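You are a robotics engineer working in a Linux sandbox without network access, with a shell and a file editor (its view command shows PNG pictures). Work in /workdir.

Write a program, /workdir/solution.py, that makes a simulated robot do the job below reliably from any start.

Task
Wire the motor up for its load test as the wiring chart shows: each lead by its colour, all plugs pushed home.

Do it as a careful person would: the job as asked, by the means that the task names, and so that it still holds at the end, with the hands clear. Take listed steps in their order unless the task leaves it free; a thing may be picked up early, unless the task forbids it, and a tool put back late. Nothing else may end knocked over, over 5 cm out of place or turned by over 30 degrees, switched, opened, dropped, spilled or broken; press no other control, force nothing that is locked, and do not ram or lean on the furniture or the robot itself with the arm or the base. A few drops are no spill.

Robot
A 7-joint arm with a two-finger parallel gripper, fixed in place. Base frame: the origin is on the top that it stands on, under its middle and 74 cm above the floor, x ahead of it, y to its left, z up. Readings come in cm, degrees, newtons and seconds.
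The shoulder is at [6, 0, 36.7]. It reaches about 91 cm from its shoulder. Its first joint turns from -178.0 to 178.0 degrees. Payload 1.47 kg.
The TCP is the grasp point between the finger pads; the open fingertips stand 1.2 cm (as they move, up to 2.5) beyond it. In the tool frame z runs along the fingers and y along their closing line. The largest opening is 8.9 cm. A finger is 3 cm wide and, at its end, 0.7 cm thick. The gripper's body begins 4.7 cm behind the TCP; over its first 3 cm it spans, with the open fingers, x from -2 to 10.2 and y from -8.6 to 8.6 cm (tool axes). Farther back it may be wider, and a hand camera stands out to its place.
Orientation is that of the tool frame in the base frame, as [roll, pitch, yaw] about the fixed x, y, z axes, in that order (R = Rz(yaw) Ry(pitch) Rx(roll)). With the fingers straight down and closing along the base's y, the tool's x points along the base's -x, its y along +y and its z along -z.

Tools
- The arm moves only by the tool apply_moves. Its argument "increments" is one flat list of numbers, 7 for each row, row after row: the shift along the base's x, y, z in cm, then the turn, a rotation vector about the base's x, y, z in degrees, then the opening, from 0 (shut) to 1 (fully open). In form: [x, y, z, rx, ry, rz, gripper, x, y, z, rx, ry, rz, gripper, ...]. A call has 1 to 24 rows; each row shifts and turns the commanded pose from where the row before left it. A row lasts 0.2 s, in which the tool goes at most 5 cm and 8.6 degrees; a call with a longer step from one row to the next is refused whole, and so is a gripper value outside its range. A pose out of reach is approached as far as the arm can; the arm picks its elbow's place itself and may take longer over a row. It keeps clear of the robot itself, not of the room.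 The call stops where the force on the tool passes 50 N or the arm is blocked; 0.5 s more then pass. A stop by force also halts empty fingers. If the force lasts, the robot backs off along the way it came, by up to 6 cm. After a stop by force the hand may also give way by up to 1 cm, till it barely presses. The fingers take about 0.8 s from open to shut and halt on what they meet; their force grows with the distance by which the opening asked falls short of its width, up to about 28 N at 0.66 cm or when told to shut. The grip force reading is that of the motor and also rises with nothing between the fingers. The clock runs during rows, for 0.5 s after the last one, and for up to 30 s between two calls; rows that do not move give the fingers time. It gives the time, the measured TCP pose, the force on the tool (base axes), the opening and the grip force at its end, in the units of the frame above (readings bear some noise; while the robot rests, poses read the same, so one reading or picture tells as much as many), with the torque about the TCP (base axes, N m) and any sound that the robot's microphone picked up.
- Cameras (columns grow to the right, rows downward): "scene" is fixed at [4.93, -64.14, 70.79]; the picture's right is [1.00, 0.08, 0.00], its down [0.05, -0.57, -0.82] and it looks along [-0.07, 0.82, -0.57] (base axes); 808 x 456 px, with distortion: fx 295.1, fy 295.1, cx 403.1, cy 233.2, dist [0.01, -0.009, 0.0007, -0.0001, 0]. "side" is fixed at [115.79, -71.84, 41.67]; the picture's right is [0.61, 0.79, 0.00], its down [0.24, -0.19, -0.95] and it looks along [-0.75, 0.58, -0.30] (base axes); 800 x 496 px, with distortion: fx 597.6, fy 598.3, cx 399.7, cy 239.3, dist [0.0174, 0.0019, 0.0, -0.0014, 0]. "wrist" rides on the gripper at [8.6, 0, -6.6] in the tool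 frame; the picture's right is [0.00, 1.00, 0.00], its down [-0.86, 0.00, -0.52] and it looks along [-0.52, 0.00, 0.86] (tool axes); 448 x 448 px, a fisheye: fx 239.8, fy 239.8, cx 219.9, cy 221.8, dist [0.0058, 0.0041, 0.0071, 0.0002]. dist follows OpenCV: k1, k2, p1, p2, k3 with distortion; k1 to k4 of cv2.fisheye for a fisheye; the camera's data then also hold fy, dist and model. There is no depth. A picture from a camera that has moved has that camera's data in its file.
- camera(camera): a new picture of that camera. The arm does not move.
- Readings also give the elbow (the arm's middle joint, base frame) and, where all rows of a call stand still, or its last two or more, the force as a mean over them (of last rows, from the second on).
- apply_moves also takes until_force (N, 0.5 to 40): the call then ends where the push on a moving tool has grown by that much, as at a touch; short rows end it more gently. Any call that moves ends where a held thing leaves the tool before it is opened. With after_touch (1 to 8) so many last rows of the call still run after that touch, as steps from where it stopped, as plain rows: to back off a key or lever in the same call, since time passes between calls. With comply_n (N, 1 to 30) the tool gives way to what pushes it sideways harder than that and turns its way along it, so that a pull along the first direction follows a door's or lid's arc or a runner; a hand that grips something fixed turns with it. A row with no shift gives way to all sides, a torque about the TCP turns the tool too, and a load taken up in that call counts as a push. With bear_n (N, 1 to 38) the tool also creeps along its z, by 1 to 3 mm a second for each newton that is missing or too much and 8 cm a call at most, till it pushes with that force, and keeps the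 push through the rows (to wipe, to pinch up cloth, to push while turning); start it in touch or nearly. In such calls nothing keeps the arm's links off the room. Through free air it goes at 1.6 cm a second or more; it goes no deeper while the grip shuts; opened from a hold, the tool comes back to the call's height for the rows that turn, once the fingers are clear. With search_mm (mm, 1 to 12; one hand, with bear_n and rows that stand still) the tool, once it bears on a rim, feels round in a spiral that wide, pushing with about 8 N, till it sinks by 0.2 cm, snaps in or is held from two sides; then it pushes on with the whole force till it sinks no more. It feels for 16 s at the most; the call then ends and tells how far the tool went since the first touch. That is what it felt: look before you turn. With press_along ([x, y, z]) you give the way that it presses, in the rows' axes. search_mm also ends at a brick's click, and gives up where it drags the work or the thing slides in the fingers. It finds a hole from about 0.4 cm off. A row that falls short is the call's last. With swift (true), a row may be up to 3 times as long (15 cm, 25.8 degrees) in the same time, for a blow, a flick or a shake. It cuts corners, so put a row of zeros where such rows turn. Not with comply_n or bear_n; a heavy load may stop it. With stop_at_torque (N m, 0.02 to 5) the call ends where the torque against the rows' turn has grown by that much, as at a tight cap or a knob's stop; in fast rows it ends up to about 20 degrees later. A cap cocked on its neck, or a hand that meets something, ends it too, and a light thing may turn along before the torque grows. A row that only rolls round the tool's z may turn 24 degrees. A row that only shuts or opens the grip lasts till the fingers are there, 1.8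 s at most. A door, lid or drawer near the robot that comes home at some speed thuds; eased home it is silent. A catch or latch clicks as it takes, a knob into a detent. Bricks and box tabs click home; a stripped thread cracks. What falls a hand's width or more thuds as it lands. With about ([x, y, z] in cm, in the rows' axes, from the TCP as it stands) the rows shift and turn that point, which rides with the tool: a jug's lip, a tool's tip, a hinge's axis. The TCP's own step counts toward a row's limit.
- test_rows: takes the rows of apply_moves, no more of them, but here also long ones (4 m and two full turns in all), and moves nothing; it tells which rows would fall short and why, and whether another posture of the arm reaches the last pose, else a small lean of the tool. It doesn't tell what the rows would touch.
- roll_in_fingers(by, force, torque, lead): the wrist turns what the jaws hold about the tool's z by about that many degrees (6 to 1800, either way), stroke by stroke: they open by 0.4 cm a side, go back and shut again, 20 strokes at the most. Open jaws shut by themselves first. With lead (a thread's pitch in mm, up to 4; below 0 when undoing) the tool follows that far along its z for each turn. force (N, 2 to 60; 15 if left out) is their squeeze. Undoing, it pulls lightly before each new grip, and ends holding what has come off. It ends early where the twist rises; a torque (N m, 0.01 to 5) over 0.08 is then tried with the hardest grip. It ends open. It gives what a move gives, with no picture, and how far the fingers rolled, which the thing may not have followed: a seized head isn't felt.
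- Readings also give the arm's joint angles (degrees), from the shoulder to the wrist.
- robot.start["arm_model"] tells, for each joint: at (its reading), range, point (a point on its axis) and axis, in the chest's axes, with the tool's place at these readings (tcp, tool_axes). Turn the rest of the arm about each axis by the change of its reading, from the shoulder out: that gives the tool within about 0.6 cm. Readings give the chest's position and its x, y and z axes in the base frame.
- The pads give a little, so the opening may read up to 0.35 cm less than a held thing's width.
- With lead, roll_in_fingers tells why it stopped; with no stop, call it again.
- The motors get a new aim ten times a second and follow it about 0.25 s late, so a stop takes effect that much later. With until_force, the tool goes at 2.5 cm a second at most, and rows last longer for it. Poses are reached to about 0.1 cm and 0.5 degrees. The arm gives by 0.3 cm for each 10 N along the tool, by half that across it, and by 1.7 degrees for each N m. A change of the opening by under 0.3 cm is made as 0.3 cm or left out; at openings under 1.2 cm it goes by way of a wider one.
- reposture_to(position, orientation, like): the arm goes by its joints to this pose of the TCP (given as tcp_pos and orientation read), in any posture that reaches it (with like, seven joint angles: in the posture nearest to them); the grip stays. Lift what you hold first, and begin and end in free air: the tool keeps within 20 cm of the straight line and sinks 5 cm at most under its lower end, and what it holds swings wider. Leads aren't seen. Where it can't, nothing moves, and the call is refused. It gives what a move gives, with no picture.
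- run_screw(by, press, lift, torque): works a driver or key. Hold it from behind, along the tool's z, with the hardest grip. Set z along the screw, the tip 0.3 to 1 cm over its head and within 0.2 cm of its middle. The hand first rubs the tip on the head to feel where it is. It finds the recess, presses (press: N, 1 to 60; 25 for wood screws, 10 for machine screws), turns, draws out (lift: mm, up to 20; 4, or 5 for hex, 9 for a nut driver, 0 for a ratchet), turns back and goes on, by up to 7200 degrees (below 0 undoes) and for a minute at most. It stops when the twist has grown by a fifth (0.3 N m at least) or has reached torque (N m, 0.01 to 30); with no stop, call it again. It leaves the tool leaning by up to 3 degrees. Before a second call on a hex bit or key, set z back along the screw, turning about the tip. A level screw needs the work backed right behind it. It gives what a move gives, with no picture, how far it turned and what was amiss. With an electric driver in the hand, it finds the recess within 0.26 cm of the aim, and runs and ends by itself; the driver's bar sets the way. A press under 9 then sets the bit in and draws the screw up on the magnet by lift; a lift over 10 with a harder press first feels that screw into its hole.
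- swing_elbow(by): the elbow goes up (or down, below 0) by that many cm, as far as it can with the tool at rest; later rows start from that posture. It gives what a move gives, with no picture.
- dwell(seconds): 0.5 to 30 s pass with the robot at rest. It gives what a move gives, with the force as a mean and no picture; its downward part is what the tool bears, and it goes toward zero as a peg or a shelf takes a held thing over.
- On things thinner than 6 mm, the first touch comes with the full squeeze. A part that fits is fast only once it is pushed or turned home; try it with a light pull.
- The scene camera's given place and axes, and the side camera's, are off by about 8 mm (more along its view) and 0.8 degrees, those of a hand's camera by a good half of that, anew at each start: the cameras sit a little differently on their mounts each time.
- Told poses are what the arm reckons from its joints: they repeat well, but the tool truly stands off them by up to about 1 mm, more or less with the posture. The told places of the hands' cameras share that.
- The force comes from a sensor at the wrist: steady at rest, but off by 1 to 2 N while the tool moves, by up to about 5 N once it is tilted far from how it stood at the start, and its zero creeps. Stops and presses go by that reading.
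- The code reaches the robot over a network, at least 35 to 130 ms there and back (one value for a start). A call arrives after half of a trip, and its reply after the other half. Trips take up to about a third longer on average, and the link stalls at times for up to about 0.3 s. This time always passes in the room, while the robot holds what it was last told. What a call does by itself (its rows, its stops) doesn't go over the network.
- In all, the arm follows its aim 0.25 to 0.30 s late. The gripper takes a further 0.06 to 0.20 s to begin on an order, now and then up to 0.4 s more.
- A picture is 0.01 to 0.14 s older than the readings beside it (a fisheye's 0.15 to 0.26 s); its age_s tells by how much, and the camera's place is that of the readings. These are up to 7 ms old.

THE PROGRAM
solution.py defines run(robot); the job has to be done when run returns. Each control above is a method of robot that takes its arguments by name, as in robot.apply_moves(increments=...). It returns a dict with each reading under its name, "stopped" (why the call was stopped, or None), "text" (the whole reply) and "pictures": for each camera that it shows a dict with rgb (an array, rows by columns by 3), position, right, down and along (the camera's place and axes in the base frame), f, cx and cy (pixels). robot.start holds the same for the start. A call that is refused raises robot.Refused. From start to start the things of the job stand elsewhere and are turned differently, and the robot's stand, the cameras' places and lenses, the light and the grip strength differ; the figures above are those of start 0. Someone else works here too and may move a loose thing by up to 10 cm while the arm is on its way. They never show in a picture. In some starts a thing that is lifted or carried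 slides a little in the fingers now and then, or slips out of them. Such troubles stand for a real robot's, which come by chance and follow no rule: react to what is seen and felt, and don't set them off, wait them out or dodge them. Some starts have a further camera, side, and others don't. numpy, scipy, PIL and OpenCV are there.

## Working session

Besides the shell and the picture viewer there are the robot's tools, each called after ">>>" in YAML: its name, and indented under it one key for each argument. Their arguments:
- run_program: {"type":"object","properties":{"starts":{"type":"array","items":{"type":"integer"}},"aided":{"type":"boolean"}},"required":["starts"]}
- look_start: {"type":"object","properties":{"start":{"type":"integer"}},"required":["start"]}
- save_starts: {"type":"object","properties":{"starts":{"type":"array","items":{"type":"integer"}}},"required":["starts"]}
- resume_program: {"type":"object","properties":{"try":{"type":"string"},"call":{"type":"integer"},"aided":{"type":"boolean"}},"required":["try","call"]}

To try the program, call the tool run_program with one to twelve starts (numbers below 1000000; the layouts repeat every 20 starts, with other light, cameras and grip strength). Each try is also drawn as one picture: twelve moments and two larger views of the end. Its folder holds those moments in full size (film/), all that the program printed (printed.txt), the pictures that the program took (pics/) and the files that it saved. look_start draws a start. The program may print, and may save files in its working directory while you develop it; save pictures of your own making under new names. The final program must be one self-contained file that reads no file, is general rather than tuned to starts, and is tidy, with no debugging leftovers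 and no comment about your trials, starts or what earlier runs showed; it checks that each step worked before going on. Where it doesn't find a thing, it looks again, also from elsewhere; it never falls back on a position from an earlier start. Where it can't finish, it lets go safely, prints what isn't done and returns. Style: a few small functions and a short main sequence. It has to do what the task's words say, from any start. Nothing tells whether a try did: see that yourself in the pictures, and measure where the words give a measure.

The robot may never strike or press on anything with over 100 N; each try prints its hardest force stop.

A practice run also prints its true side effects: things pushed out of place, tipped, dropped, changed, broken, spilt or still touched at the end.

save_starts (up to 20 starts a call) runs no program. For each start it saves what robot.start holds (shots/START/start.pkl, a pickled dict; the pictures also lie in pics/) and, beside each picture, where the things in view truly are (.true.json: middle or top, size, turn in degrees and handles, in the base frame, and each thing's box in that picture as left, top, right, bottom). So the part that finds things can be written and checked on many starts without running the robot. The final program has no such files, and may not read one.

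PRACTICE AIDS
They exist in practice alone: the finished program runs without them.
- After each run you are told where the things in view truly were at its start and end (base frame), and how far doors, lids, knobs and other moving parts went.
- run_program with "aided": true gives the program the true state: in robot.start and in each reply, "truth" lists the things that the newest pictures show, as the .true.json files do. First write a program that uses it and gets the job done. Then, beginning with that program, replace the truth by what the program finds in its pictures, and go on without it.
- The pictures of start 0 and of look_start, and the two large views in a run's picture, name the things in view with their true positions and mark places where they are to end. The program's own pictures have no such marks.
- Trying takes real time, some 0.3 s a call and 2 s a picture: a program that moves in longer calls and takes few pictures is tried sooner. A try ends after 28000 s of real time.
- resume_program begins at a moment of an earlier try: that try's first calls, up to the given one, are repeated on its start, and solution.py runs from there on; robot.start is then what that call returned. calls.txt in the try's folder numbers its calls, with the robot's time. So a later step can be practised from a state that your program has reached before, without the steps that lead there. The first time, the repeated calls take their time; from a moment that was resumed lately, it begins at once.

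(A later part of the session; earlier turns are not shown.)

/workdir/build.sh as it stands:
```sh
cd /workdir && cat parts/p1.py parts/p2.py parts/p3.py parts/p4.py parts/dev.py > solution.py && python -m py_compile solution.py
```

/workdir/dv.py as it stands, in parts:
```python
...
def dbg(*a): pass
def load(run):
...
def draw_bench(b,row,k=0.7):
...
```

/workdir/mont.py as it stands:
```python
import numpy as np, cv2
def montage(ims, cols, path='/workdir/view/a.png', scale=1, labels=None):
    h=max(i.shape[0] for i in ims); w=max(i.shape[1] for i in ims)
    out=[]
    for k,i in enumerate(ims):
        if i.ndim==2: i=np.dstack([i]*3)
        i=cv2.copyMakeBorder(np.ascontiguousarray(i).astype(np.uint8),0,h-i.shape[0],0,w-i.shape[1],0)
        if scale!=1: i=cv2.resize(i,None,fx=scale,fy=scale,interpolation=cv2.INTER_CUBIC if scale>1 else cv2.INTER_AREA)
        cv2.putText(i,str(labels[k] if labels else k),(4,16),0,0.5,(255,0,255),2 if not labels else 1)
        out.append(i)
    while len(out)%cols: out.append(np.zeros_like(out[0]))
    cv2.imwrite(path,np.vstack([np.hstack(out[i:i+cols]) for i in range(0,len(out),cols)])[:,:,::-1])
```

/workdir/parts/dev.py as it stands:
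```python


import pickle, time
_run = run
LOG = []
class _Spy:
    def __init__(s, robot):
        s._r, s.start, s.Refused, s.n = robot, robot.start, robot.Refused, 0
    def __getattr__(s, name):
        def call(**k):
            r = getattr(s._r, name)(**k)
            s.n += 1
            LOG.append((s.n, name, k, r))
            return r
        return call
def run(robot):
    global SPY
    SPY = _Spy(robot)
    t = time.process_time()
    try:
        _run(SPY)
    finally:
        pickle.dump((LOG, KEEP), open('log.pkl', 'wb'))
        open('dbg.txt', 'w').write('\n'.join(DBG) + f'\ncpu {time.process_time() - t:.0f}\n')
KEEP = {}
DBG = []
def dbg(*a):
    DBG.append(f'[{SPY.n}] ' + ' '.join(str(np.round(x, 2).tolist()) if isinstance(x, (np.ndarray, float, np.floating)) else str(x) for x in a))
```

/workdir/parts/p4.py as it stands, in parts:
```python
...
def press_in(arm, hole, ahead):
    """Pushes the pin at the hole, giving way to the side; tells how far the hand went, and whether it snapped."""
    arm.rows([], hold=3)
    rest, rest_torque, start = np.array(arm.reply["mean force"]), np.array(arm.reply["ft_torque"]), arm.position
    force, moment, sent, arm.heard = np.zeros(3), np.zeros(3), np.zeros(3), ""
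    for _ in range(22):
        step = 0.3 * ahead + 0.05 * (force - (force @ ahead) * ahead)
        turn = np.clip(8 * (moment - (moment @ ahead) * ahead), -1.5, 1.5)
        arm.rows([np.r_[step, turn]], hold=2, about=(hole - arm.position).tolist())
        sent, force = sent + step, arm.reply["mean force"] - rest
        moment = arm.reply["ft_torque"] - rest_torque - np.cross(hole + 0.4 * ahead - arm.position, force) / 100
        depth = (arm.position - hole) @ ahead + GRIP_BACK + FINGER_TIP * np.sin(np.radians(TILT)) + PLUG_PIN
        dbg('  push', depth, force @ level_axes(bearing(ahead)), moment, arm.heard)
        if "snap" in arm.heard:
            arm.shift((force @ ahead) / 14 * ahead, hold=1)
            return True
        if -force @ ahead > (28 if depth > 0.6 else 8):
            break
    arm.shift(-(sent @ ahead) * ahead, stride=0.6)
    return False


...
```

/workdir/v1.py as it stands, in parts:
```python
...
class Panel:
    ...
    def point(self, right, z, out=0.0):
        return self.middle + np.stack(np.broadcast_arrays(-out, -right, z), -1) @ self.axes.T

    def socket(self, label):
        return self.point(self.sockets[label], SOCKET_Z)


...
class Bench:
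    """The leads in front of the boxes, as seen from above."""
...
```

View /workdir/runs/013_start7/film.png

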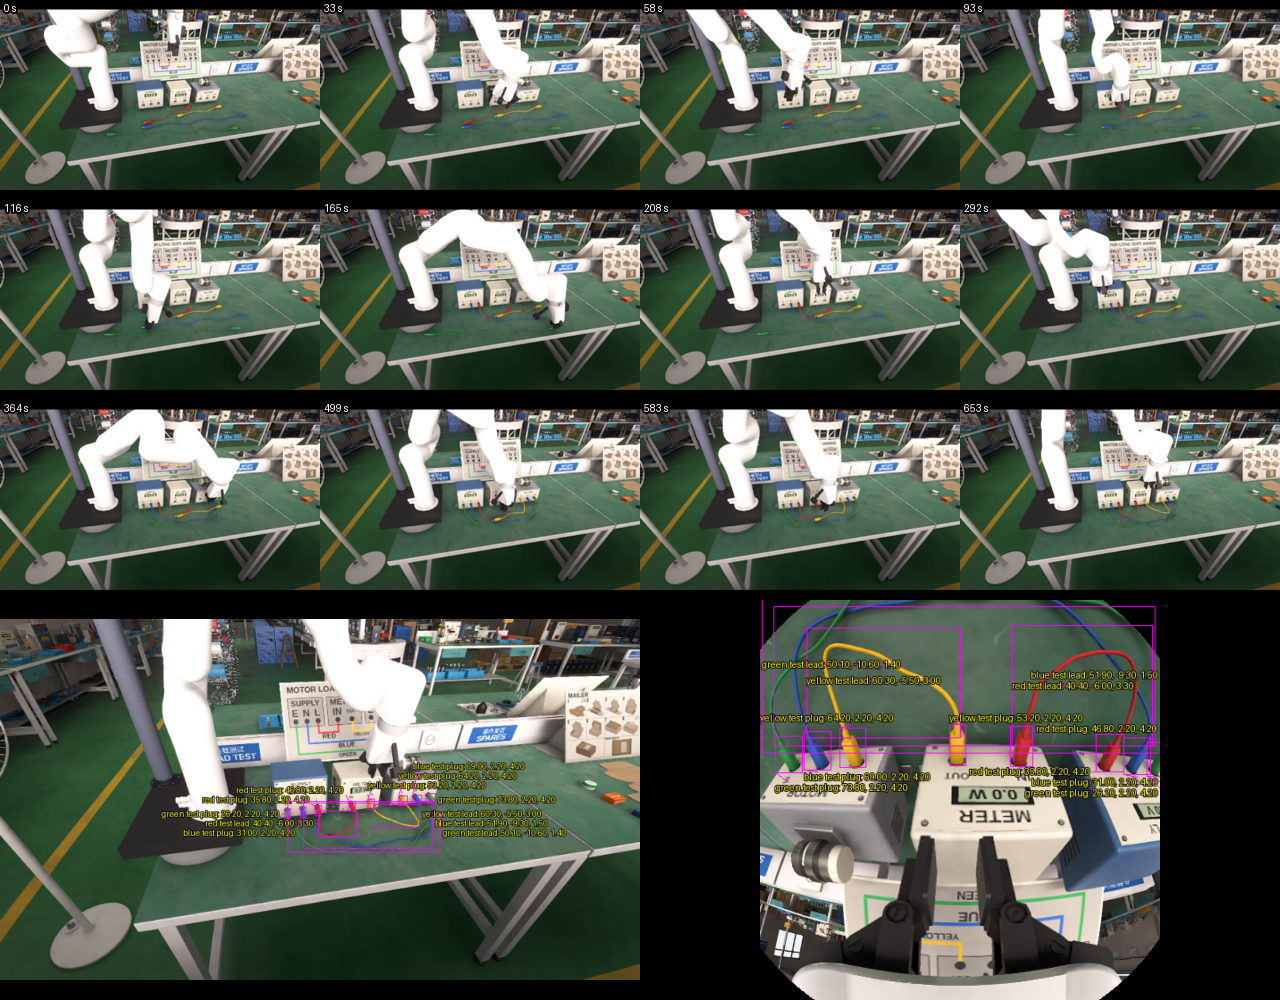

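```bash
cd /workdir && grep -E "push|poke" runs/013_start7/dbg.txt | cut -c1-100 | sed -n '1,14p;26,46p'; cat > t5.py <<'E'
from dv import *
LOG,KEEP,panels,pics=load('013_start7')
ims=[]
for p in pics:
    if p.last['finger_gap']<1.5 and p.last['tcp_pos'][2]<8:
        ims.append(cv2.resize(p.rgb[160:340,130:310],None,fx=2.2,fy=2.2,interpolation=cv2.INTER_CUBIC).clip(0,255))
montage(ims,4)
E
python t5.py
```

```text
[63] poke 0 0
[66]   push -0.09 [-0.09, 0.2, -0.23] [0.02, -0.02, -0.02] 
[67]   push 0.22 [0.05, -0.07, -0.05] [-0.01, 0.03, 0.01] 
[68]   push 0.43 [-2.76, -1.21, -0.42] [-0.01, 0.03, -0.0] 
[69]   push 0.56 [-6.01, 0.67, 0.69] [-0.04, 0.02, -0.0] 
[70]   push 0.96 [-3.77, -1.61, -2.75] [0.02, 0.04, 0.01] 
[71]   push 1.07 [-8.57, 1.75, 3.85] [-0.04, -0.03, -0.02] 
[72]   push 1.17 [-11.5, -0.72, -2.2] [-0.04, 0.01, -0.03] 
[73]   push 1.26 [-16.17, 0.61, 1.4] [0.07, 0.02, -0.01] 
[74]   push 1.66 [-15.04, 0.08, 0.01] [0.08, 0.04, 0.04] snap
[102] poke 0 0
[105]   push -0.07 [0.1, 0.11, 0.22] [0.02, -0.05, -0.01] 
[106]   push 0.17 [-2.15, -1.16, -1.92] [0.01, -0.02, -0.01] 
[107]   push 0.39 [-2.47, -0.98, -2.18] [-0.06, -0.03, 0.0] 
[148]   push 0.81 [-5.48, -0.99, -0.17] [-0.07, -0.02, 0.01] 
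[149]   push 0.89 [-8.0, 0.85, -0.09] [0.01, -0.04, -0.03] 
[150]   push 0.9 [-10.61, 1.0, 0.22] [0.03, 0.02, 0.01] 
[151]   push 0.99 [-12.81, 0.54, 0.24] [-0.02, -0.02, -0.0] 
[152]   push 1.07 [-15.21, 1.36, 0.64] [0.01, -0.0, 0.01] 
[153]   push 1.51 [-14.16, -0.9, -0.47] [-0.01, 0.04, 0.02] snap
[203] poke 0 0
[206]   push -0.16 [0.06, -0.26, -0.08] [-0.01, 0.05, 0.03] 
[207]   push 0.17 [-0.23, -0.9, 0.0] [-0.0, -0.02, -0.01] 
[208]   push 0.36 [-3.5, -1.35, 0.0] [-0.0, 0.01, 0.0] 
[209]   push 0.64 [-3.62, 0.14, 0.82] [0.03, 0.02, 0.0] 
[210]   push 0.87 [-4.34, -0.35, -2.06] [-0.02, 0.03, 0.01] 
[211]   push 1.0 [-10.58, 1.23, 5.98] [0.01, 0.07, 0.03] 
[212]   push 1.13 [-14.48, -2.3, -8.29] [-0.01, 0.04, -0.02] 
[213]   push 1.53 [-12.09, 2.33, 7.98] [-0.0, 0.02, -0.0] snap
[263] poke 0 0
[266]   push -0.1 [-0.0, 0.4, -0.3] [0.04, -0.07, -0.04] 
[267]   push 0.21 [-0.24, -0.12, -0.09] [0.01, -0.1, -0.05] 
[268]   push 0.33 [-2.08, -0.89, 0.35] [0.02, -0.07, -0.05] 
[269]   push 0.43 [-4.2, 0.09, 1.12] [0.08, -0.03, -0.03] 
[270]   push 0.84 [-4.27, 0.15, 0.36] [0.08, -0.05, -0.04] 
```

View /workdir/view/a.png

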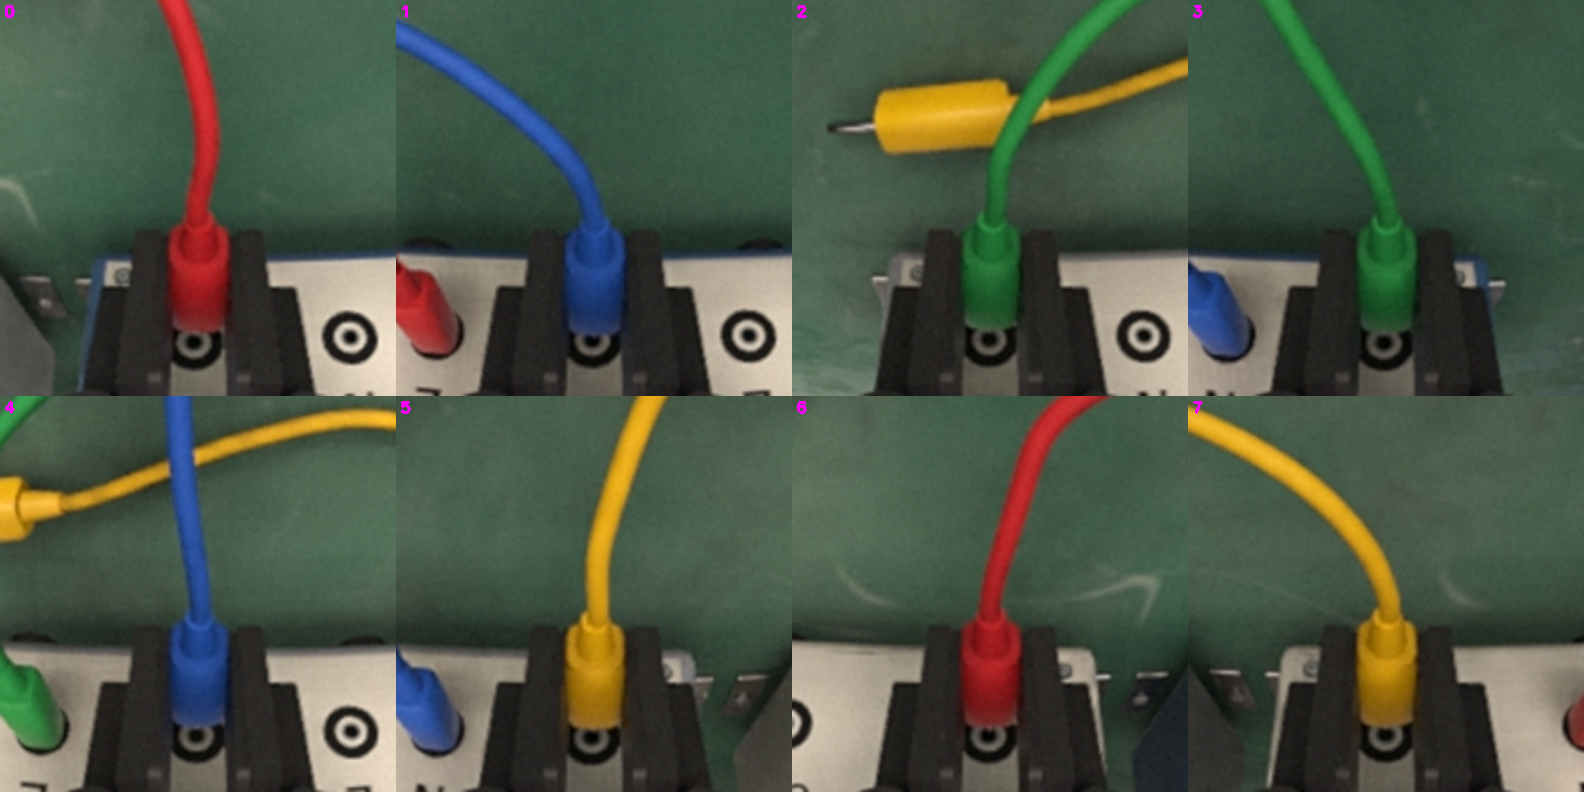

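```bash
cd /workdir && sed -i 's/0.3 \* ahead + 0.05 \* (force/0.3 * ahead + 0.03 * (force/' parts/p4.py && sh build.sh && cat > steps.py <<'E'
import sys
from dv import *
def steps(run,sel=None,cols=3,scale=0.5):
    LOG,KEEP,panels,pics=load(run)
    ims=[];lab=[]
    for i,(n,plugged,g) in enumerate(KEEP['steps']):
        if sel and i not in sel: continue
        ps=[p for p in pics if p.n<=n][-3:]
        b=Bench(panels,ps,plugged)
        im,px=draw_bench(b,panels['meter'])
        for name,p in panels.items():
            cv2.polylines(im,[px([p.point(-p.width/2,0),p.point(p.width/2,0)])],False,(255,255,255),2)
        for name,label in plugged: cv2.circle(im,tuple(px(panels[name].socket(label)).tolist()),7,(255,255,255),-1)
        if g:
            cv2.circle(im,tuple(px(g[1]).tolist()),12,(255,0,255),3)
            if g[3]: cv2.arrowedLine(im,tuple(px(g[1]).tolist()),tuple(px(g[3][0]).tolist()),(255,0,255),2)
        ims.append(im);lab.append(f'{i} @{n}')
    montage(ims,cols,scale=scale,labels=lab)
if __name__=='__main__':
    steps(sys.argv[1],[int(a) for a in sys.argv[2:]] or None)
E
cat > summ.py <<'E'
import sys,glob,re,collections
for d in sorted(glob.glob(f'/workdir/runs/{sys.argv[1]}_start*'),key=lambda d:int(d.split('start')[1])):
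    try: L=open(d+'/dbg.txt').read().split('\n')
    except Exception as e: print(d,e); continue
    out=[]
    for l in L:
        if 'GRIP' in l:
            w=l.split(); out.append(w[2][0].upper() if l.count('[')<3 else w[2][0])
        elif 'poke' in l: out[-1]+='.'
        elif 'TROUBLE' in l:
            t='!'+l.split(']')[0][1:]+':'+l.split('TROUBLE')[1].strip()[:60]
            if out and out[-1].split(':')[-1]==t.split(':')[-1]: continue
            out.append(t)
        elif 'END' in l or 'NOTE' in l: out.append(l)
    print(d.split('/')[-1],' '.join(out))
E
```

```text
(no output)
```

>>> run_program:
  starts: [0,1,2,3,4,5]
  aided: true

```text
start 0: the program crashed; ended at 636 s after 445 calls; force stops 1, the hardest at 61 N; side effects: lt red lead is still touched; picture: runs/014_start0/film.png
truly, at the start (base frame, cm): red test lead middle [33.2, -12.0, 0.3]; red test plug middle [18.9, -7.8, 0.7], turned 175.0 degrees; red test plug middle [47.5, -16.2, 0.7], turned 125.0 degrees; yellow test lead middle [70.2, -17.7, 0.6]; yellow test plug middle [58.9, -25.6, 0.7], turned 51.0 degrees; yellow test plug middle [84.6, -14.8, 0.7], turned 157.0 degrees; blue test lead middle [55.0, -15.1, 0.3]; blue test plug middle [26.2, -9.1, 0.7], turned 139.0 degrees; blue test plug middle [83.6, -20.8, 0.7], turned -159.0 degrees; green test lead middle [42.8, -20.8, 0.3]; green test plug middle [9.4, -26.7, 0.7], turned -155.0 degrees; green test plug middle [76.2, -14.8, 0.7], turned 14.0 degrees
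truly, at the end (base frame, cm): red test lead middle [38.9, -13.9, 8.6]; red test plug middle [35.8, -7.9, 4.4], turned -59.0 degrees; red test plug middle [46.6, -7.9, 4.3], turned 88.0 degrees; yellow test lead middle [62.4, -16.4, 1.6]; yellow test plug middle [53.2, -7.8, 4.2], turned 114.0 degrees; yellow test plug middle [76.7, -16.9, 0.7], turned -88.0 degrees; blue test lead middle [54.7, -22.2, 1.0]; blue test plug middle [33.1, -12.3, 0.7], turned 19.0 degrees; blue test plug middle [69.0, -7.8, 4.2], turned -136.0 degrees; green test lead middle [41.8, -21.0, 0.9]; green test plug middle [26.2, -7.8, 4.2], turned 131.0 degrees; green test plug middle [72.9, -16.5, 0.7], turned 20.0 degrees
Traceback (most recent call last):
  File "solution.py", line 697, in run
    _run(SPY)
    ~~~~^^^^^
  File "solution.py", line 675, in run
    let_go(arm)
    ~~~~~~^^^^^
  File "solution.py", line 647, in let_go
    arm.shift(UP * max(18 - arm.position[2], 0))
    ~~~~~~~~~^^^^^^^^^^^^^^^^^^^^^^^^^^^^^^^^^^^
  File "solution.py", line 156, in shift
    return self.rows([np.r_[by, 0, 0, 0] / count] * count, **options)
           ~~~~~~~~~^^^^^^^^^^^^^^^^^^^^^^^^^^^^^^^^^^^^^^^^^^^^^^^^^
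  File "solution.py", line 151, in rows
    raise Trouble("the arm was stopped: " + self.reply["stopped"])
<run_path>.Trouble: the arm was stopped: stopped in row 4: the force on the tool passed its limit at 61 N (the readings are from after the stop); the commanded pose is now the measured one

start 1: the program ran to its end; ended at 434 s after 341 calls; force stops 0; side effects: pressed on lt chart with the arm or base; picture: runs/014_start1/film.png
truly, at the start (base frame, cm): red test lead middle [37.4, -15.2, 0.5]; red test plug middle [23.0, -18.6, 0.7], turned 43.0 degrees; red test plug middle [51.6, -10.6, 0.7], turned 50.0 degrees; yellow test lead middle [55.3, -17.4, 0.5]; yellow test plug middle [40.5, -19.5, 0.7], turned 5.0 degrees; yellow test plug middle [70.0, -15.4, 0.8], turned 93.0 degrees; blue test lead middle [54.6, -19.7, 0.3]; blue test plug middle [25.7, -14.2, 0.7], turned -128.0 degrees; blue test plug middle [83.4, -25.3, 0.7], turned 94.0 degrees; green test lead middle [48.9, -21.1, 0.3]; green test plug middle [15.7, -27.8, 0.7], turned 158.0 degrees; green test plug middle [82.1, -14.4, 0.7], turned 131.0 degrees
truly, at the end (base frame, cm): red test lead middle [40.2, -15.3, 2.9]; red test plug middle [35.8, -7.8, 4.2], turned 25.0 degrees; red test plug middle [46.8, -7.8, 4.2], turned 0.0 degrees; yellow test lead middle [55.2, -17.8, 0.4]; yellow test plug middle [40.5, -20.3, 0.7], turned 8.0 degrees; yellow test plug middle [70.0, -15.4, 0.7], turned 153.0 degrees; blue test lead middle [54.3, -19.7, 1.0]; blue test plug middle [31.0, -7.8, 4.2], turned 97.0 degrees; blue test plug middle [83.3, -25.3, 0.7], turned -136.0 degrees; green test lead middle [48.9, -19.7, 1.4]; green test plug middle [26.2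, -7.8, 4.2], turned 32.0 degrees; green test plug middle [73.8, -7.8, 4.2], turned -176.0 degrees

start 2: the program ran to its end; ended at 662 s after 515 calls; force stops 0; side effects: none; picture: runs/014_start2/film.png
truly, at the start (base frame, cm): red test lead middle [28.2, -10.9, 0.3]; red test plug middle [20.5, 1.8, 0.7], turned 118.0 degrees; red test plug middle [36.3, -23.4, 0.7], turned 88.0 degrees; yellow test lead middle [41.8, -39.9, 0.5]; yellow test plug middle [30.3, -30.5, 0.7], turned -36.0 degrees; yellow test plug middle [52.8, -50.0, 0.7], turned -160.0 degrees; blue test lead middle [42.3, -31.7, 0.3]; blue test plug middle [22.3, -10.2, 0.7], turned 140.0 degrees; blue test plug middle [62.3, -53.2, 0.7], turned 118.0 degrees; green test lead middle [38.5, -37.1, 0.3]; green test plug middle [17.1, -10.8, 0.7], turned 163.0 degrees; green test plug middle [60.0, -63.3, 0.7], turned 156.0 degrees
truly, at the end (base frame, cm): red test lead middle [28.2, -10.9, 0.3]; red test plug middle [20.5, 1.8, 0.7], turned 118.0 degrees; red test plug middle [36.3, -23.4, 0.7], turned 110.0 degrees; yellow test lead middle [45.2, -39.5, 3.2]; yellow test plug middle [46.3, -29.0, 4.2], turned 49.0 degrees; yellow test plug middle [54.0, -36.7, 4.2], turned -146.0 degrees; blue test lead middle [35.6, -35.8, 1.8]; blue test plug middle [30.5, -13.3, 4.2], turned 108.0 degrees; blue test plug middle [57.4, -40.1, 4.2], turned 155.0 degrees; green test lead middle [35.9, -36.1, 1.4]; green test plug middle [27.1, -10.0, 4.2], turned -37.0 degrees; green test plug middle [60.8, -43.5, 4.2], turned 179.0 degrees

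start 3: the program ran to its end; ended at 937 s after 622 calls; force stops 0; side effects: none; picture: runs/014_start3/film.png
truly, at the start (base frame, cm): red test lead middle [26.5, -11.1, 0.3]; red test plug middle [20.9, 2.7, 0.7], turned 127.0 degrees; red test plug middle [32.2, -24.9, 0.7], turned 71.0 degrees; yellow test lead middle [48.9, -38.7, 0.3]; yellow test plug middle [39.4, -27.2, 0.7], turned 165.0 degrees; yellow test plug middle [58.3, -50.2, 0.7], turned 117.0 degrees; blue test lead middle [33.3, -34.3, 0.3]; blue test plug middle [17.1, -10.0, 0.7], turned 78.0 degrees; blue test plug middle [49.7, -57.0, 0.7], turned -136.0 degrees; green test lead middle [36.4, -39.9, 0.3]; green test plug middle [12.2, -16.0, 0.7], turned 141.0 degrees; green test plug middle [60.5, -63.6, 0.7], turned 179.0 degrees
truly, at the end (base frame, cm): red test lead middle [32.6, -26.9, 3.5]; red test plug middle [33.9, -16.7, 4.2], turned 43.0 degrees; red test plug middle [41.7, -24.5, 4.2], turned -50.0 degrees; yellow test lead middle [36.4, -30.7, 4.6]; yellow test plug middle [46.2, -29.0, 4.2], turned 169.0 degrees; yellow test plug middle [35.3, -30.4, 1.7], turned -57.0 degrees; blue test lead middle [37.9, -36.0, 1.8]; blue test plug middle [30.6, -13.3, 4.2], turned -18.0 degrees; blue test plug middle [57.4, -40.2, 4.2], turned -52.0 degrees; green test lead middle [35.8, -36.2, 1.4]; green test plug middle [27.2, -9.9, 4.2], turned 36.0 degrees; green test plug middle [60.8, -43.5, 4.2], turned 146.0 degrees

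start 4: the program crashed; ended at 543 s after 405 calls; force stops 0; side effects: none; picture: runs/014_start4/film.png
truly, at the start (base frame, cm): red test lead middle [32.3, -21.1, 0.3]; red test plug middle [17.6, -23.0, 0.7], turned -158.0 degrees; red test plug middle [47.1, -19.1, 0.7], turned 147.0 degrees; yellow test lead middle [69.4, -23.1, 0.3]; yellow test plug middle [54.5, -24.8, 0.7], turned -137.0 degrees; yellow test plug middle [84.1, -21.4, 0.7], turned 174.0 degrees; blue test lead middle [47.6, -22.7, 0.3]; blue test plug middle [18.9, -28.9, 0.7], turned -162.0 degrees; blue test plug middle [76.3, -16.5, 0.7], turned 174.0 degrees; green test lead middle [38.3, -33.2, 0.3]; green test plug middle [4.4, -32.0, 0.7], turned -149.0 degrees; green test plug middle [72.2, -34.4, 0.7], turned -159.0 degrees
truly, at the end (base frame, cm): red test lead middle [40.3, -20.8, 2.5]; red test plug middle [35.8, -12.8, 4.2], turned 14.0 degrees; red test plug middle [46.8, -12.8, 4.2], turned -163.0 degrees; yellow test lead middle [59.9, -21.0, 3.3]; yellow test plug middle [53.2, -12.8, 4.2], turned 10.0 degrees; yellow test plug middle [64.2, -12.8, 4.2], turned -165.0 degrees; blue test lead middle [49.5, -21.8, 0.9]; blue test plug middle [31.0, -12.8, 4.2], turned 116.0 degrees; blue test plug middle [76.7, -16.8, 0.7], turned -169.0 degrees; green test lead middle [46.8, -26.4, 0.8]; green test plug middle [26.2, -12.8, 4.2], turned 50.0 degrees; green test plug middle [73.7, -14.2, 0.7], turned 56.0 degrees
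Traceback (most recent call last):
  File "solution.py", line 697, in run
    _run(SPY)
    ~~~~^^^^^
  File "solution.py", line 675, in run
    let_go(arm)
    ~~~~~~^^^^^
  File "solution.py", line 647, in let_go
    arm.shift(UP * max(18 - arm.position[2], 0))
    ~~~~~~~~~^^^^^^^^^^^^^^^^^^^^^^^^^^^^^^^^^^^
  File "solution.py", line 156, in shift
    return self.rows([np.r_[by, 0, 0, 0] / count] * count, **options)
           ~~~~~~~~~^^^^^^^^^^^^^^^^^^^^^^^^^^^^^^^^^^^^^^^^^^^^^^^^^
  File "solution.py", line 151, in rows
    raise Trouble("the arm was stopped: " + self.reply["stopped"])
<run_path>.Trouble: the arm was stopped: stopped in row 2: the arm was blocked (upper arm on something outside); the commanded pose is now the measured one

start 5: the program ran to its end; ended at 444 s after 386 calls; force stops 0; side effects: pressed on lt chart with the arm or base; picture: runs/014_start5/film.png
truly, at the start (base frame, cm): red test lead middle [37.8, -25.7, 0.5]; red test plug middle [24.0, -20.4, 0.7], turned -22.0 degrees; red test plug middle [52.1, -28.0, 0.7], turned 10.0 degrees; yellow test lead middle [69.3, -14.8, 0.4]; yellow test plug middle [54.9, -19.4, 0.7], turned 167.0 degrees; yellow test plug middle [83.4, -10.5, 0.7], turned 151.0 degrees; blue test lead middle [52.7, -31.4, 0.3]; blue test plug middle [23.3, -31.4, 0.7], turned -168.0 degrees; blue test plug middle [82.1, -31.4, 0.7], turned 167.0 degrees; green test lead middle [39.9, -25.7, 0.3]; green test plug middle [6.1, -26.9, 0.7], turned 127.0 degrees; green test plug middle [73.8, -25.7, 0.7], turned -113.0 degrees
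truly, at the end (base frame, cm): red test lead middle [40.8, -24.6, 1.4]; red test plug middle [35.8, -12.8, 4.2], turned -89.0 degrees; red test plug middle [52.6, -27.6, 0.7], turned 36.0 degrees; yellow test lead middle [69.3, -14.8, 0.3]; yellow test plug middle [54.9, -19.4, 0.7], turned 155.0 degrees; yellow test plug middle [83.4, -10.5, 0.8], turned -157.0 degrees; blue test lead middle [53.2, -27.5, 1.2]; blue test plug middle [31.0, -12.8, 4.2], turned 99.0 degrees; blue test plug middle [82.1, -31.4, 0.7], turned -162.0 degrees; green test lead middle [47.0, -24.8, 0.8]; green test plug middle [26.2, -12.8, 4.2], turned 36.0 degrees; green test plug middle [73.8, -14.2, 1.0], turned -75.0 degrees
```

```bash
cd /workdir
python summ.py 014
```

```text
014_start0 Y....... !111:the yellow plug did not go in G. b B. r R. r R. g Y. b b !442:the lead is caught
014_start1 R. R. B. G. G. !243:the arm was stopped: stopped in row 3: the arm was blocked ( [341] END 5
014_start2 y Y. Y. g G. b B. g G. b B. !403:no loose lead is within reach [515] END 6
014_start3 B. g G. r R. g G. y !283:the lead is caught Y. b B. r r R. y y y !532:the fingers did not get down to the bench y !549:the fingers did not get down to the bench y !566:the fingers did not get down to the bench y !586:the lead is caught y !620:no loose lead is within reach [622] END 7
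014_start4 R. Y. Y. B. R. G. G.... !402:the arm was stopped: stopped in row 2: the arm was blocked (
014_start5 R... B. G. G....... !275:the green plug did not go in !282:the arm was stopped: stopped in row 2: the arm was blocked ( [386] END 3
```

```bash
cd /workdir && cat > jt.py <<'E'
import sys
from dv import *
LOG,KEEP,panels,pics=load(sys.argv[1])
for n,name,k,r in LOG:
    if int(sys.argv[2])<=n<=int(sys.argv[3]) and name=='apply_moves':
        print(n,len(k['increments'])//7,np.round(r['tcp_pos'],1).tolist(),np.round(r['orientation']).astype(int).tolist(),'J',np.round(r['joint angles']).astype(int).tolist(),'E',np.round(r['elbow']).astype(int).tolist(),'F',r['contact_force'],r['finger_gap'],(r['stopped'] or '')[:70],r.get('heard',''))
E
python jt.py 014_start1 200 243 | awk 'NR<16 || NR>26'
```

```text
201 6 [47.1, -15.0, 18.0] [-180, -10, -90] J [-125, -20, 109, 137, 16, 34, 63] E [17, 7, 64] F [0.2, -0.9, 0.1] 2.32  
204 6 [70.2, -15.0, 18.2] [-180, -10, -90] J [-161, -54, 135, 76, 29, 60, 65] E [32, 5, 51] F [-0.2, -0.7, -0.5] 2.32  
207 11 [80.4, -14.8, 18.0] [180, 17, -167] J [-172, -69, 131, 53, 60, 63, 132] E [35, 0, 44] F [0.4, 0.5, 0.3] 2.32  
208 3 [80.4, -14.8, 8.9] [-180, 17, -167] J [-172, -77, 133, 52, 65, 55, 130] E [36, 0, 40] F [0.5, 0.2, 0.6] 2.32  
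211 2 [80.5, -14.7, 4.4] [180, 17, -169] J [-174, -83, 134, 47, 66, 52, 132] E [36, 0, 37] F [0.6, 0.1, 0.5] 2.32  
212 8 [80.6, -14.7, 2.9] [180, 17, -169] J [-174, -85, 134, 45, 66, 52, 133] E [36, -1, 36] F [0.7, 0.4, 0.7] 2.32  
213 3 [80.6, -14.7, 2.9] [180, 17, -169] J [-175, -86, 134, 44, 66, 53, 133] E [36, -1, 35] F [0.7, 0.5, 0.5] 1.32  
214 1 [80.5, -14.8, 6.0] [180, 17, -169] J [-173, -82, 133, 48, 66, 54, 133] E [36, 0, 38] F [0.6, 0.2, 0.3] 1.32  
215 1 [80.6, -16.0, 6.0] [180, 17, -169] J [-175, -82, 132, 46, 66, 55, 132] E [36, -1, 37] F [0.5, 0.3, 0.0] 1.32  
216 10 [75.5, -17.0, 8.5] [-180, 17, -112] J [-176, -94, 89, 44, 110, 93, 73] E [35, -3, 35] F [0.5, 0.3, 0.3] 1.32  
219 3 [73.9, -12.3, 6.4] [-180, 17, -90] J [-172, -96, 89, 44, 108, 96, 54] E [36, -1, 34] F [-0.1, 0.3, 0.1] 1.32  
222 1 [73.8, -11.6, 6.5] [-180, 17, -90] J [-170, -96, 89, 46, 108, 97, 54] E [36, 0, 34] F [-0.1, 0.7, 0.0] 1.32  
223 3 [73.8, -11.6, 6.5] [-180, 17, -90] J [-170, -96, 89, 46, 108, 97, 54] E [36, 0, 34] F [0.0, 0.5, 0.1] 1.32  
224 3 [73.8, -11.3, 6.5] [-180, 17, -90] J [-170, -96, 89, 47, 108, 97, 53] E [36, 0, 34] F [0.0, 0.9, 0.1] 1.32  
225 3 [73.8, -11.0, 6.5] [-180, 17, -90] J [-169, -96, 89, 47, 108, 97, 54] E [36, 0, 34] F [-0.1, 0.8, 0.0] 1.32  
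237 2 [73.8, -10.2, 10.4] [-180, 16, -90] J [-166, -92, 89, 52, 105, 99, 53] E [36, 2, 36] F [-0.3, 0.8, 0.1] 2.32  
238 3 [73.8, -10.2, 10.4] [-180, 16, -90] J [-166, -92, 89, 51, 105, 99, 54] E [36, 2, 36] F [-0.1, 0.5, -0.1] 2.32  
239 2 [73.8, -10.2, 17.9] [-180, 16, -90] J [-167, -85, 87, 50, 102, 105, 55] E [36, 1, 39] F [-0.2, 1.0, -0.1] 2.32  
240 4 [70.0, -15.0, 18.0] [-180, -10, -90] J [-150, -96, 74, 73, 93, 97, 48] E [34, 10, 35] F [-0.7, -0.4, -0.4] 2.32  
243 6 [64.5, -17.2, 18.9] [-179, -10, -91] J [-143, -98, 74, 90, 92, 97, 39] E [32, 14, 34] F [-0.2, -0.4, 0.1] 2.32 stopped in row 3: the arm was blocked (upper arm on something outside) 
```

View /workdir/runs/014_start1/film.png

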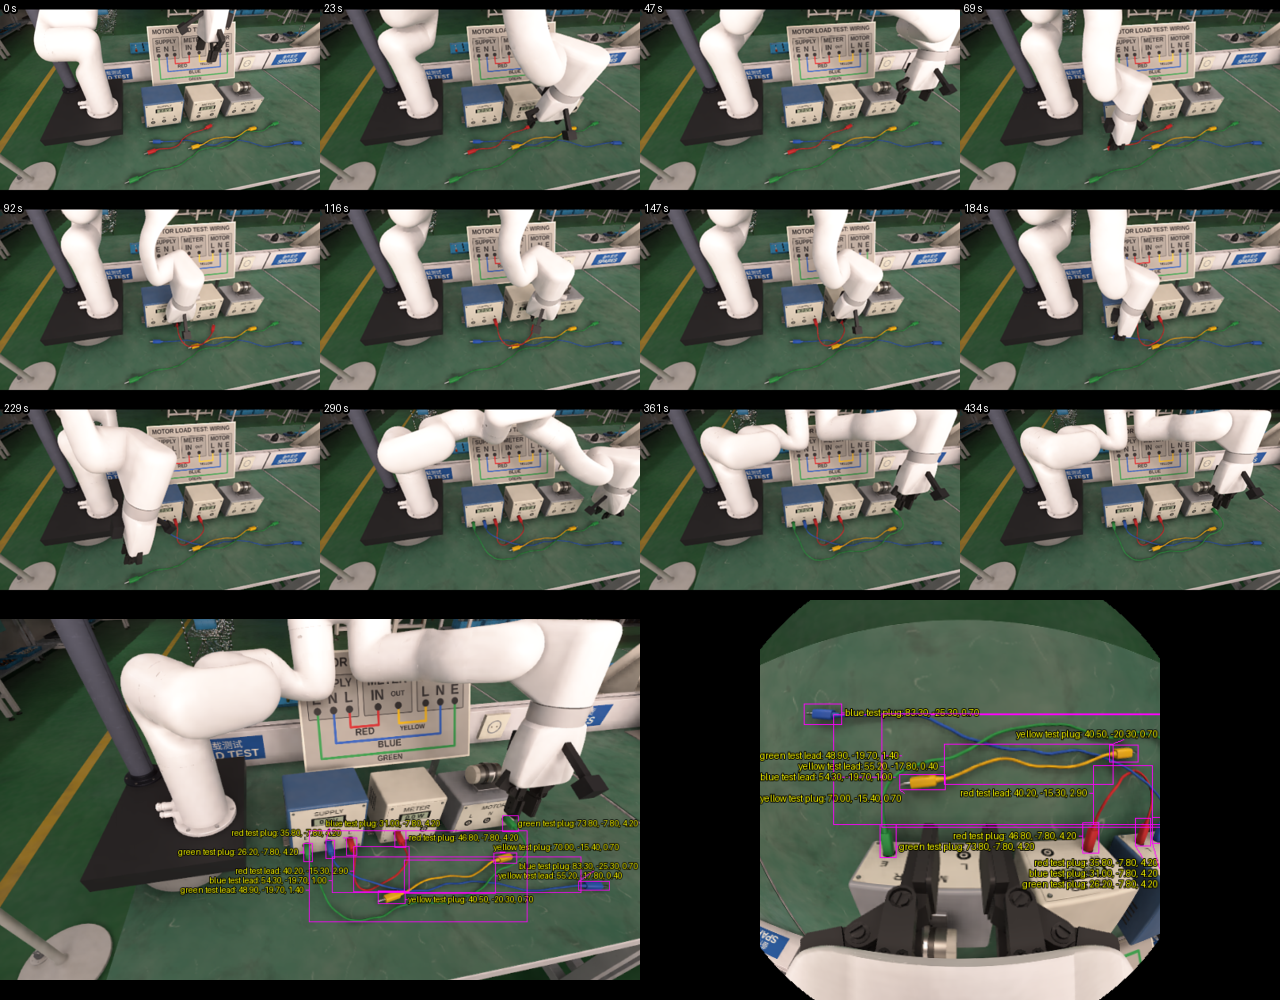

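```bash
cd /workdir && cat > t5.py <<'E'
from dv import *
for run in ('013_start7','014_start0','014_start1','014_start2','014_start3','014_start4','014_start5'):
    LOG,KEEP=pickle.load(open(f'/workdir/runs/{run}/log.pkl','rb'))
    R=[(n,r) for n,name,k,r in LOG if name=='apply_moves']
    print(run)
    c=0
    for (n0,a),(n,b) in zip(R,R[1:]):
        if (abs(a['joint angles'][2])<50)!=(abs(b['joint angles'][2])<50) and c<4:
            c+=1
            f=lambda r:f"{np.round(r['tcp_pos']).astype(int).tolist()} {np.round(r['orientation'][1:]).astype(int).tolist()} J{np.round(r['joint angles']).astype(int).tolist()}"
            print(' ',n,f(a),'->',f(b))
E
python t5.py
```

```text
013_start7
  3 [44, 8, 48] [0, -180] J[91, -37, -54, 106, -30, 97, -140] -> [28, -36, 40] [10, -120] J[-57, -7, -6, 112, 8, 80, 56]
  172 [22, -15, 8] [0, -8] J[-12, -5, -40, 177, -27, 8, -18] -> [22, -15, 4] [0, -8] J[55, -32, -125, 165, -99, 26, 33]
  181 [31, -15, 18] [0, -2] J[31, -44, -69, 160, -53, 53, 9] -> [30, -11, 18] [-10, -90] J[14, -34, -39, 169, -45, 44, 104]
014_start0
  124 [26, -17, 18] [-10, -90] J[-3, -37, -41, 171, -49, 42, 89] -> [11, -26, 18] [17, 11] J[-2, -50, -68, 160, -65, 74, -31]
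  239 [34, -17, 18] [0, 8] J[44, -44, -78, 152, -56, 55, 2] -> [26, -17, 18] [-10, -90] J[4, -41, -49, 170, -56, 47, 94]
  242 [26, -17, 18] [-10, -90] J[4, -41, -49, 170, -56, 47, 94] -> [47, -15, 18] [-10, -90] J[38, 11, -55, 138, -2, 33, 76]
  245 [47, -15, 18] [-10, -90] J[38, 11, -55, 138, -2, 33, 76] -> [70, -15, 18] [-10, -90] J[13, 50, -35, 77, 19, 58, 70]
014_start1
  3 [46, -3, 48] [0, -180] J[81, 50, -124, 103, 42, 106, 138] -> [28, -36, 40] [10, -120] J[-57, -7, -5, 112, 8, 81, 56]
  186 [26, -11, 6] [17, -90] J[-89, 11, 50, 167, 16, 17, 35] -> [26, -11, 6] [17, -90] J[-89, 11, 50, 167, 16, 17, 35]
  197 [26, -11, 10] [17, -90] J[-98, -10, 66, 166, 43, 36, 17] -> [26, -11, 18] [17, -90] J[-86, -36, 50, 164, 44, 64, 16]
  201 [26, -17, 18] [-10, -90] J[-70, -38, 46, 173, 33, 35, 34] -> [47, -15, 18] [-10, -90] J[-125, -20, 109, 137, 16, 34, 63]
014_start2
  60 [31, -34, 3] [0, -68] J[-20, 35, -27, 134, 49, 20, -22] -> [31, -34, 18] [0, -68] J[4, 8, -58, 139, 12, 37, 6]
  67 [20, -22, 18] [-10, -135] J[90, 37, -131, 169, 27, 40, 67] -> [53, -46, 18] [-10, -135] J[-15, 54, -41, 74, 25, 64, 81]
  146 [53, -46, 18] [-10, -135] J[-17, 54, -39, 73, 23, 63, 82] -> [37, -30, 18] [-10, -135] J[21, 13, -61, 137, 2, 38, 94]
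  210 [37, -30, 18] [-10, -135] J[24, 15, -64, 136, 6, 39, 91] -> [53, -46, 18] [-10, -135] J[-16, 54, -40, 74, 25, 63, 81]
014_start3
  90 [20, -22, 18] [-10, -135] J[-32, -28, -23, 169, -32, 40, 108] -> [17, -20, 18] [0, -40] J[-22, -47, -50, 172, -45, 53, 10]
  103 [20, -25, 18] [0, -51] J[-2, -39, -66, 160, -48, 49, 25] -> [20, -22, 18] [-10, -135] J[-20, -31, -36, 168, -41, 45, 114]
  163 [25, -30, 3] [0, 24] J[-96, 30, 27, 145, -62, 15, -36] -> [25, -30, 18] [0, 24] J[-119, -14, 64, 151, 21, 36, -98]
  170 [20, -22, 18] [-10, -135] J[-105, -52, 67, 167, 50, 51, 50] -> [53, -46, 18] [-10, -135] J[-60, 50, 28, 73, -34, 66, 111]
014_start4
  3 [45, -10, 48] [0, 180] J[-103, -43, 58, 103, 36, 101, 133] -> [28, -36, 40] [10, -120] J[-61, -7, -2, 112, 8, 80, 56]
  281 [26, -15, 6] [16, -90] J[-96, 14, 48, 164, 1, 18, 41] -> [26, -16, 10] [16, -90] J[-108, -1, 65, 162, 24, 32, 24]
  284 [26, -16, 18] [16, -90] J[-98, -29, 54, 159, 40, 59, 13] -> [24, -20, 18] [-10, -90] J[-79, -38, 48, 172, 36, 34, 24]
  287 [24, -20, 18] [-10, -90] J[-79, -38, 48, 172, 36, 34, 24] -> [47, -20, 18] [-10, -90] J[-136, -23, 114, 134, 20, 35, 53]
014_start5
  3 [44, -14, 48] [0, -180] J[-110, -42, 58, 103, 36, 101, 127] -> [28, -36, 40] [10, -120] J[-59, -7, -3, 112, 8, 80, 56]
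  180 [24, -20, 18] [-10, -90] J[-78, -38, 46, 173, 34, 35, 25] -> [47, -20, 18] [-10, -90] J[-136, -23, 113, 134, 21, 35, 53]
```

```bash
cd /workdir && python jt.py 014_start0 425 445 | cut -c1-190; python steps.py 014_start0; grep -A42 "GRIP yellow" runs/014_start0/dbg.txt | head -18 | cut -c1-130; ls runs/014_start0/film
```

```text
425 7 [47.0, -15.0, 18.0] [180, -10, -90] J [113, -10, -130, 137, -29, 37, 96] E [13, -6, 65] F [1.5, 0.0, -0.3] 2.23  
428 6 [70.0, -15.0, 17.8] [180, -10, -90] J [145, -52, -142, 75, -44, 66, 102] E [29, -12, 52] F [1.4, 0.1, -0.1] 2.23  
431 13 [26.1, -16.9, 18.0] [-180, -10, -90] J [121, 34, -148, 174, 18, 32, 44] E [2, 12, 63] F [1.7, -0.1, -0.2] 2.23  
434 8 [37.0, -15.3, 18.1] [180, 0, -31] J [123, 10, -148, 153, 8, 35, -1] E [8, 2, 66] F [1.2, 0.1, -0.3] 1.56  
435 3 [37.1, -15.3, 8.4] [180, 0, -31] J [121, -14, -152, 153, -24, 16, 23] E [14, -8, 64] F [1.5, 0.0, -0.1] 1.56  
438 2 [37.0, -15.2, 4.0] [-180, 0, -31] J [131, -24, -166, 150, -38, 9, 34] E [18, -11, 61] F [1.4, 0.0, 0.1] 1.56  
439 8 [37.0, -15.4, 2.5] [-180, 0, -31] J [124, -29, -161, 147, -56, 11, 47] E [18, -14, 60] F [1.0, 0.0, 0.0] 1.56  
440 3 [37.0, -15.4, 2.5] [-180, 0, -31] J [124, -29, -161, 147, -56, 11, 47] E [18, -14, 60] F [0.9, 0.0, -0.1] 0.32  
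441 1 [37.0, -15.4, 4.5] [-180, 0, -32] J [118, -25, -154, 149, -50, 14, 42] E [16, -14, 61] F [1.3, 0.1, -0.6] 0.32  
442 7 [35.3, -17.6, 4.5] [-180, 0, -62] J [118, -23, -158, 150, -45, 11, 65] E [15, -13, 62] F [3.7, 2.9, 0.1] 0.32 stopped in row 5: the force on the tool changed by as much as was aske 
443 3 [35.5, -17.3, 3.4] [-180, 0, -63] J [119, -26, -160, 148, -53, 11, 72] E [16, -14, 61] F [3.2, 2.1, 0.5] 0.32 stopped in row 3: the force on the tool changed by as much as was aske 
444 3 [35.5, -17.3, 3.3] [-180, 0, -63] J [119, -26, -160, 148, -53, 10, 72] E [16, -14, 61] F [3.7, 2.7, 1.2] 2.35  
445 4 [35.5, -14.9, 14.6] [-179, 3, -61] J [93, 6, -118, 155, 16, 31, 21] E [11, 1, 66] F [8.1, 6.0, -10.9] 1.76 stopped in row 4: the force on the tool passed its limit at 61 N (the  
[47] GRIP yellow ('meter', 'OUT') [59.55, -24.71, 0.5] -128.59
[51] aim yellow [58.41, -26.27, 0.65] -130.17 moved [0.01, -0.12, 0.15] -1.58 misfit 0.09
[53] down [0.08, 0.02, -0.02] [0.0, 0.1, 0.2] [-10.0, 54.9, -11.8, 87.4, -8.4, 45.2, -61.1]
[54] gap 1.32
[61] poke 0 0
[64]   push -0.07 [-0.04, -0.21, 0.14] [-0.02, 0.02, 0.02] 
[65]   push -0.04 [-2.59, 0.06, 0.14] [-0.06, 0.02, 0.01] 
[66]   push -0.02 [-6.38, 0.95, 0.54] [-0.04, 0.02, 0.0] 
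[67]   push -0.0 [-9.75, 0.02, -0.59] [0.04, 0.07, 0.03] 
[68] poke 0 0.22
[71]   push -0.03 [-0.25, 0.1, -0.19] [0.06, -0.04, -0.0] 
[72]   push 0.05 [-2.22, 0.31, -0.43] [0.06, -0.11, -0.05] 
[73]   push 0.05 [-5.69, -0.29, -1.22] [0.11, -0.05, -0.02] 
[74]   push 0.04 [-9.17, 1.1, 0.28] [0.07, -0.05, -0.03] 
[75] poke 0 -0.22
[78]   push -0.1 [-0.02, -0.49, 0.01] [0.02, 0.07, 0.04] 
[79]   push -0.04 [-2.67, -0.04, -0.23] [-0.01, 0.05, 0.02] 
[80]   push -0.03 [-5.98, 0.2, -0.34] [-0.01, 0.06, 0.01] 
00_0s.png
01_25s.png
02_62s.png
03_85s.png
04_109s.png
05_153s.png
06_199s.png
07_275s.png
08_343s.png
09_427s.png
10_586s.png
11_636s.png
```

View /workdir/view/a.png

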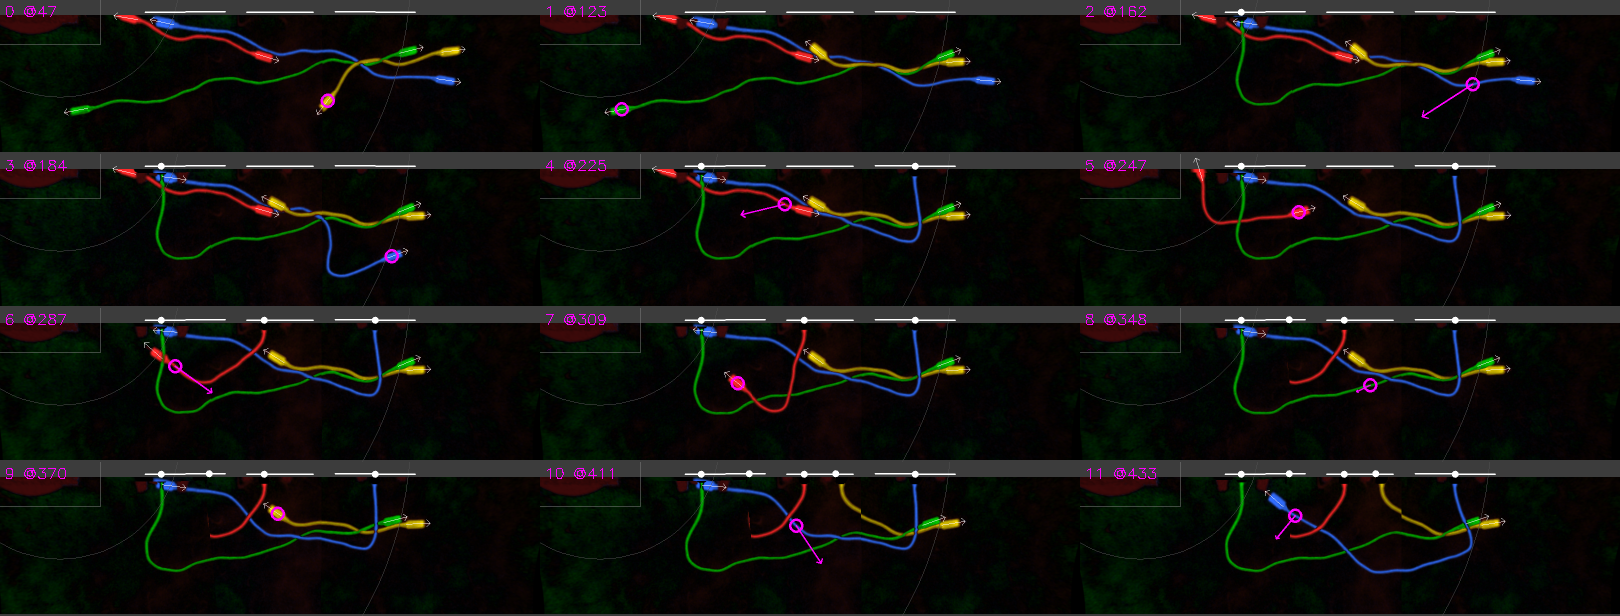

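```bash
cd /workdir && cat > t5.py <<'E'
from dv import *
from PIL import Image
LOG,KEEP,panels,pics=load('014_start0')
ims=[np.array(Image.open('runs/014_start0/film/11_636s.png').convert('RGB'))]
print(ims[0].shape)
ims=[cv2.resize(ims[0][150:330,270:450] if ims[0].shape[1]>700 else ims[0],(448,448))]
ims.append([p for p in pics if p.n==437][0].rgb)
for p in pics:
    if p.n in(51,60): ims.append(cv2.resize(p.rgb[140:340,120:320],(448,448),interpolation=cv2.INTER_CUBIC).clip(0,255))
for run,n in (('014_start4',380),('014_start5',60),('014_start5',225)):
    LOG,KEEP,panels,pics=load(run)
    c=[p for p in pics if p.last['finger_gap']<1.5 and p.last['tcp_pos'][2]<8]
    p=min(c,key=lambda p:abs(p.n-n)); print(run,p.n,[t for t in p.truth if 'plug' in t['name'] and t['centre'][2]>3 and t['centre'][1]<panels['meter'].middle[1]-1.5])
    ims.append(cv2.resize(p.rgb[140:340,120:320],(448,448),interpolation=cv2.INTER_CUBIC).clip(0,255))
montage(ims,4,scale=0.85)
E
python t5.py
```

```text
(400, 640, 3)
014_start4 306 [{'name': 'green test plug', 'centre': [73.5, -28.1, 4.3], 'size': [1.3, 1.3, 4.8], 'yaw': -67.0, 'tilt': 90, 'foot_top_z': [3.6, 4.9]}]
014_start5 64 [{'name': 'red test plug', 'centre': [35.7, -15.5, 4.2], 'size': [1.3, 1.3, 4.8], 'yaw': -93.0, 'tilt': 92, 'foot_top_z': [3.5, 5.0]}]
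014_start5 199 [{'name': 'green test plug', 'centre': [73.9, -21.5, 5.6], 'size': [1.3, 1.3, 4.8], 'yaw': -165.0, 'tilt': 90, 'foot_top_z': [4.9, 6.2]}]
```

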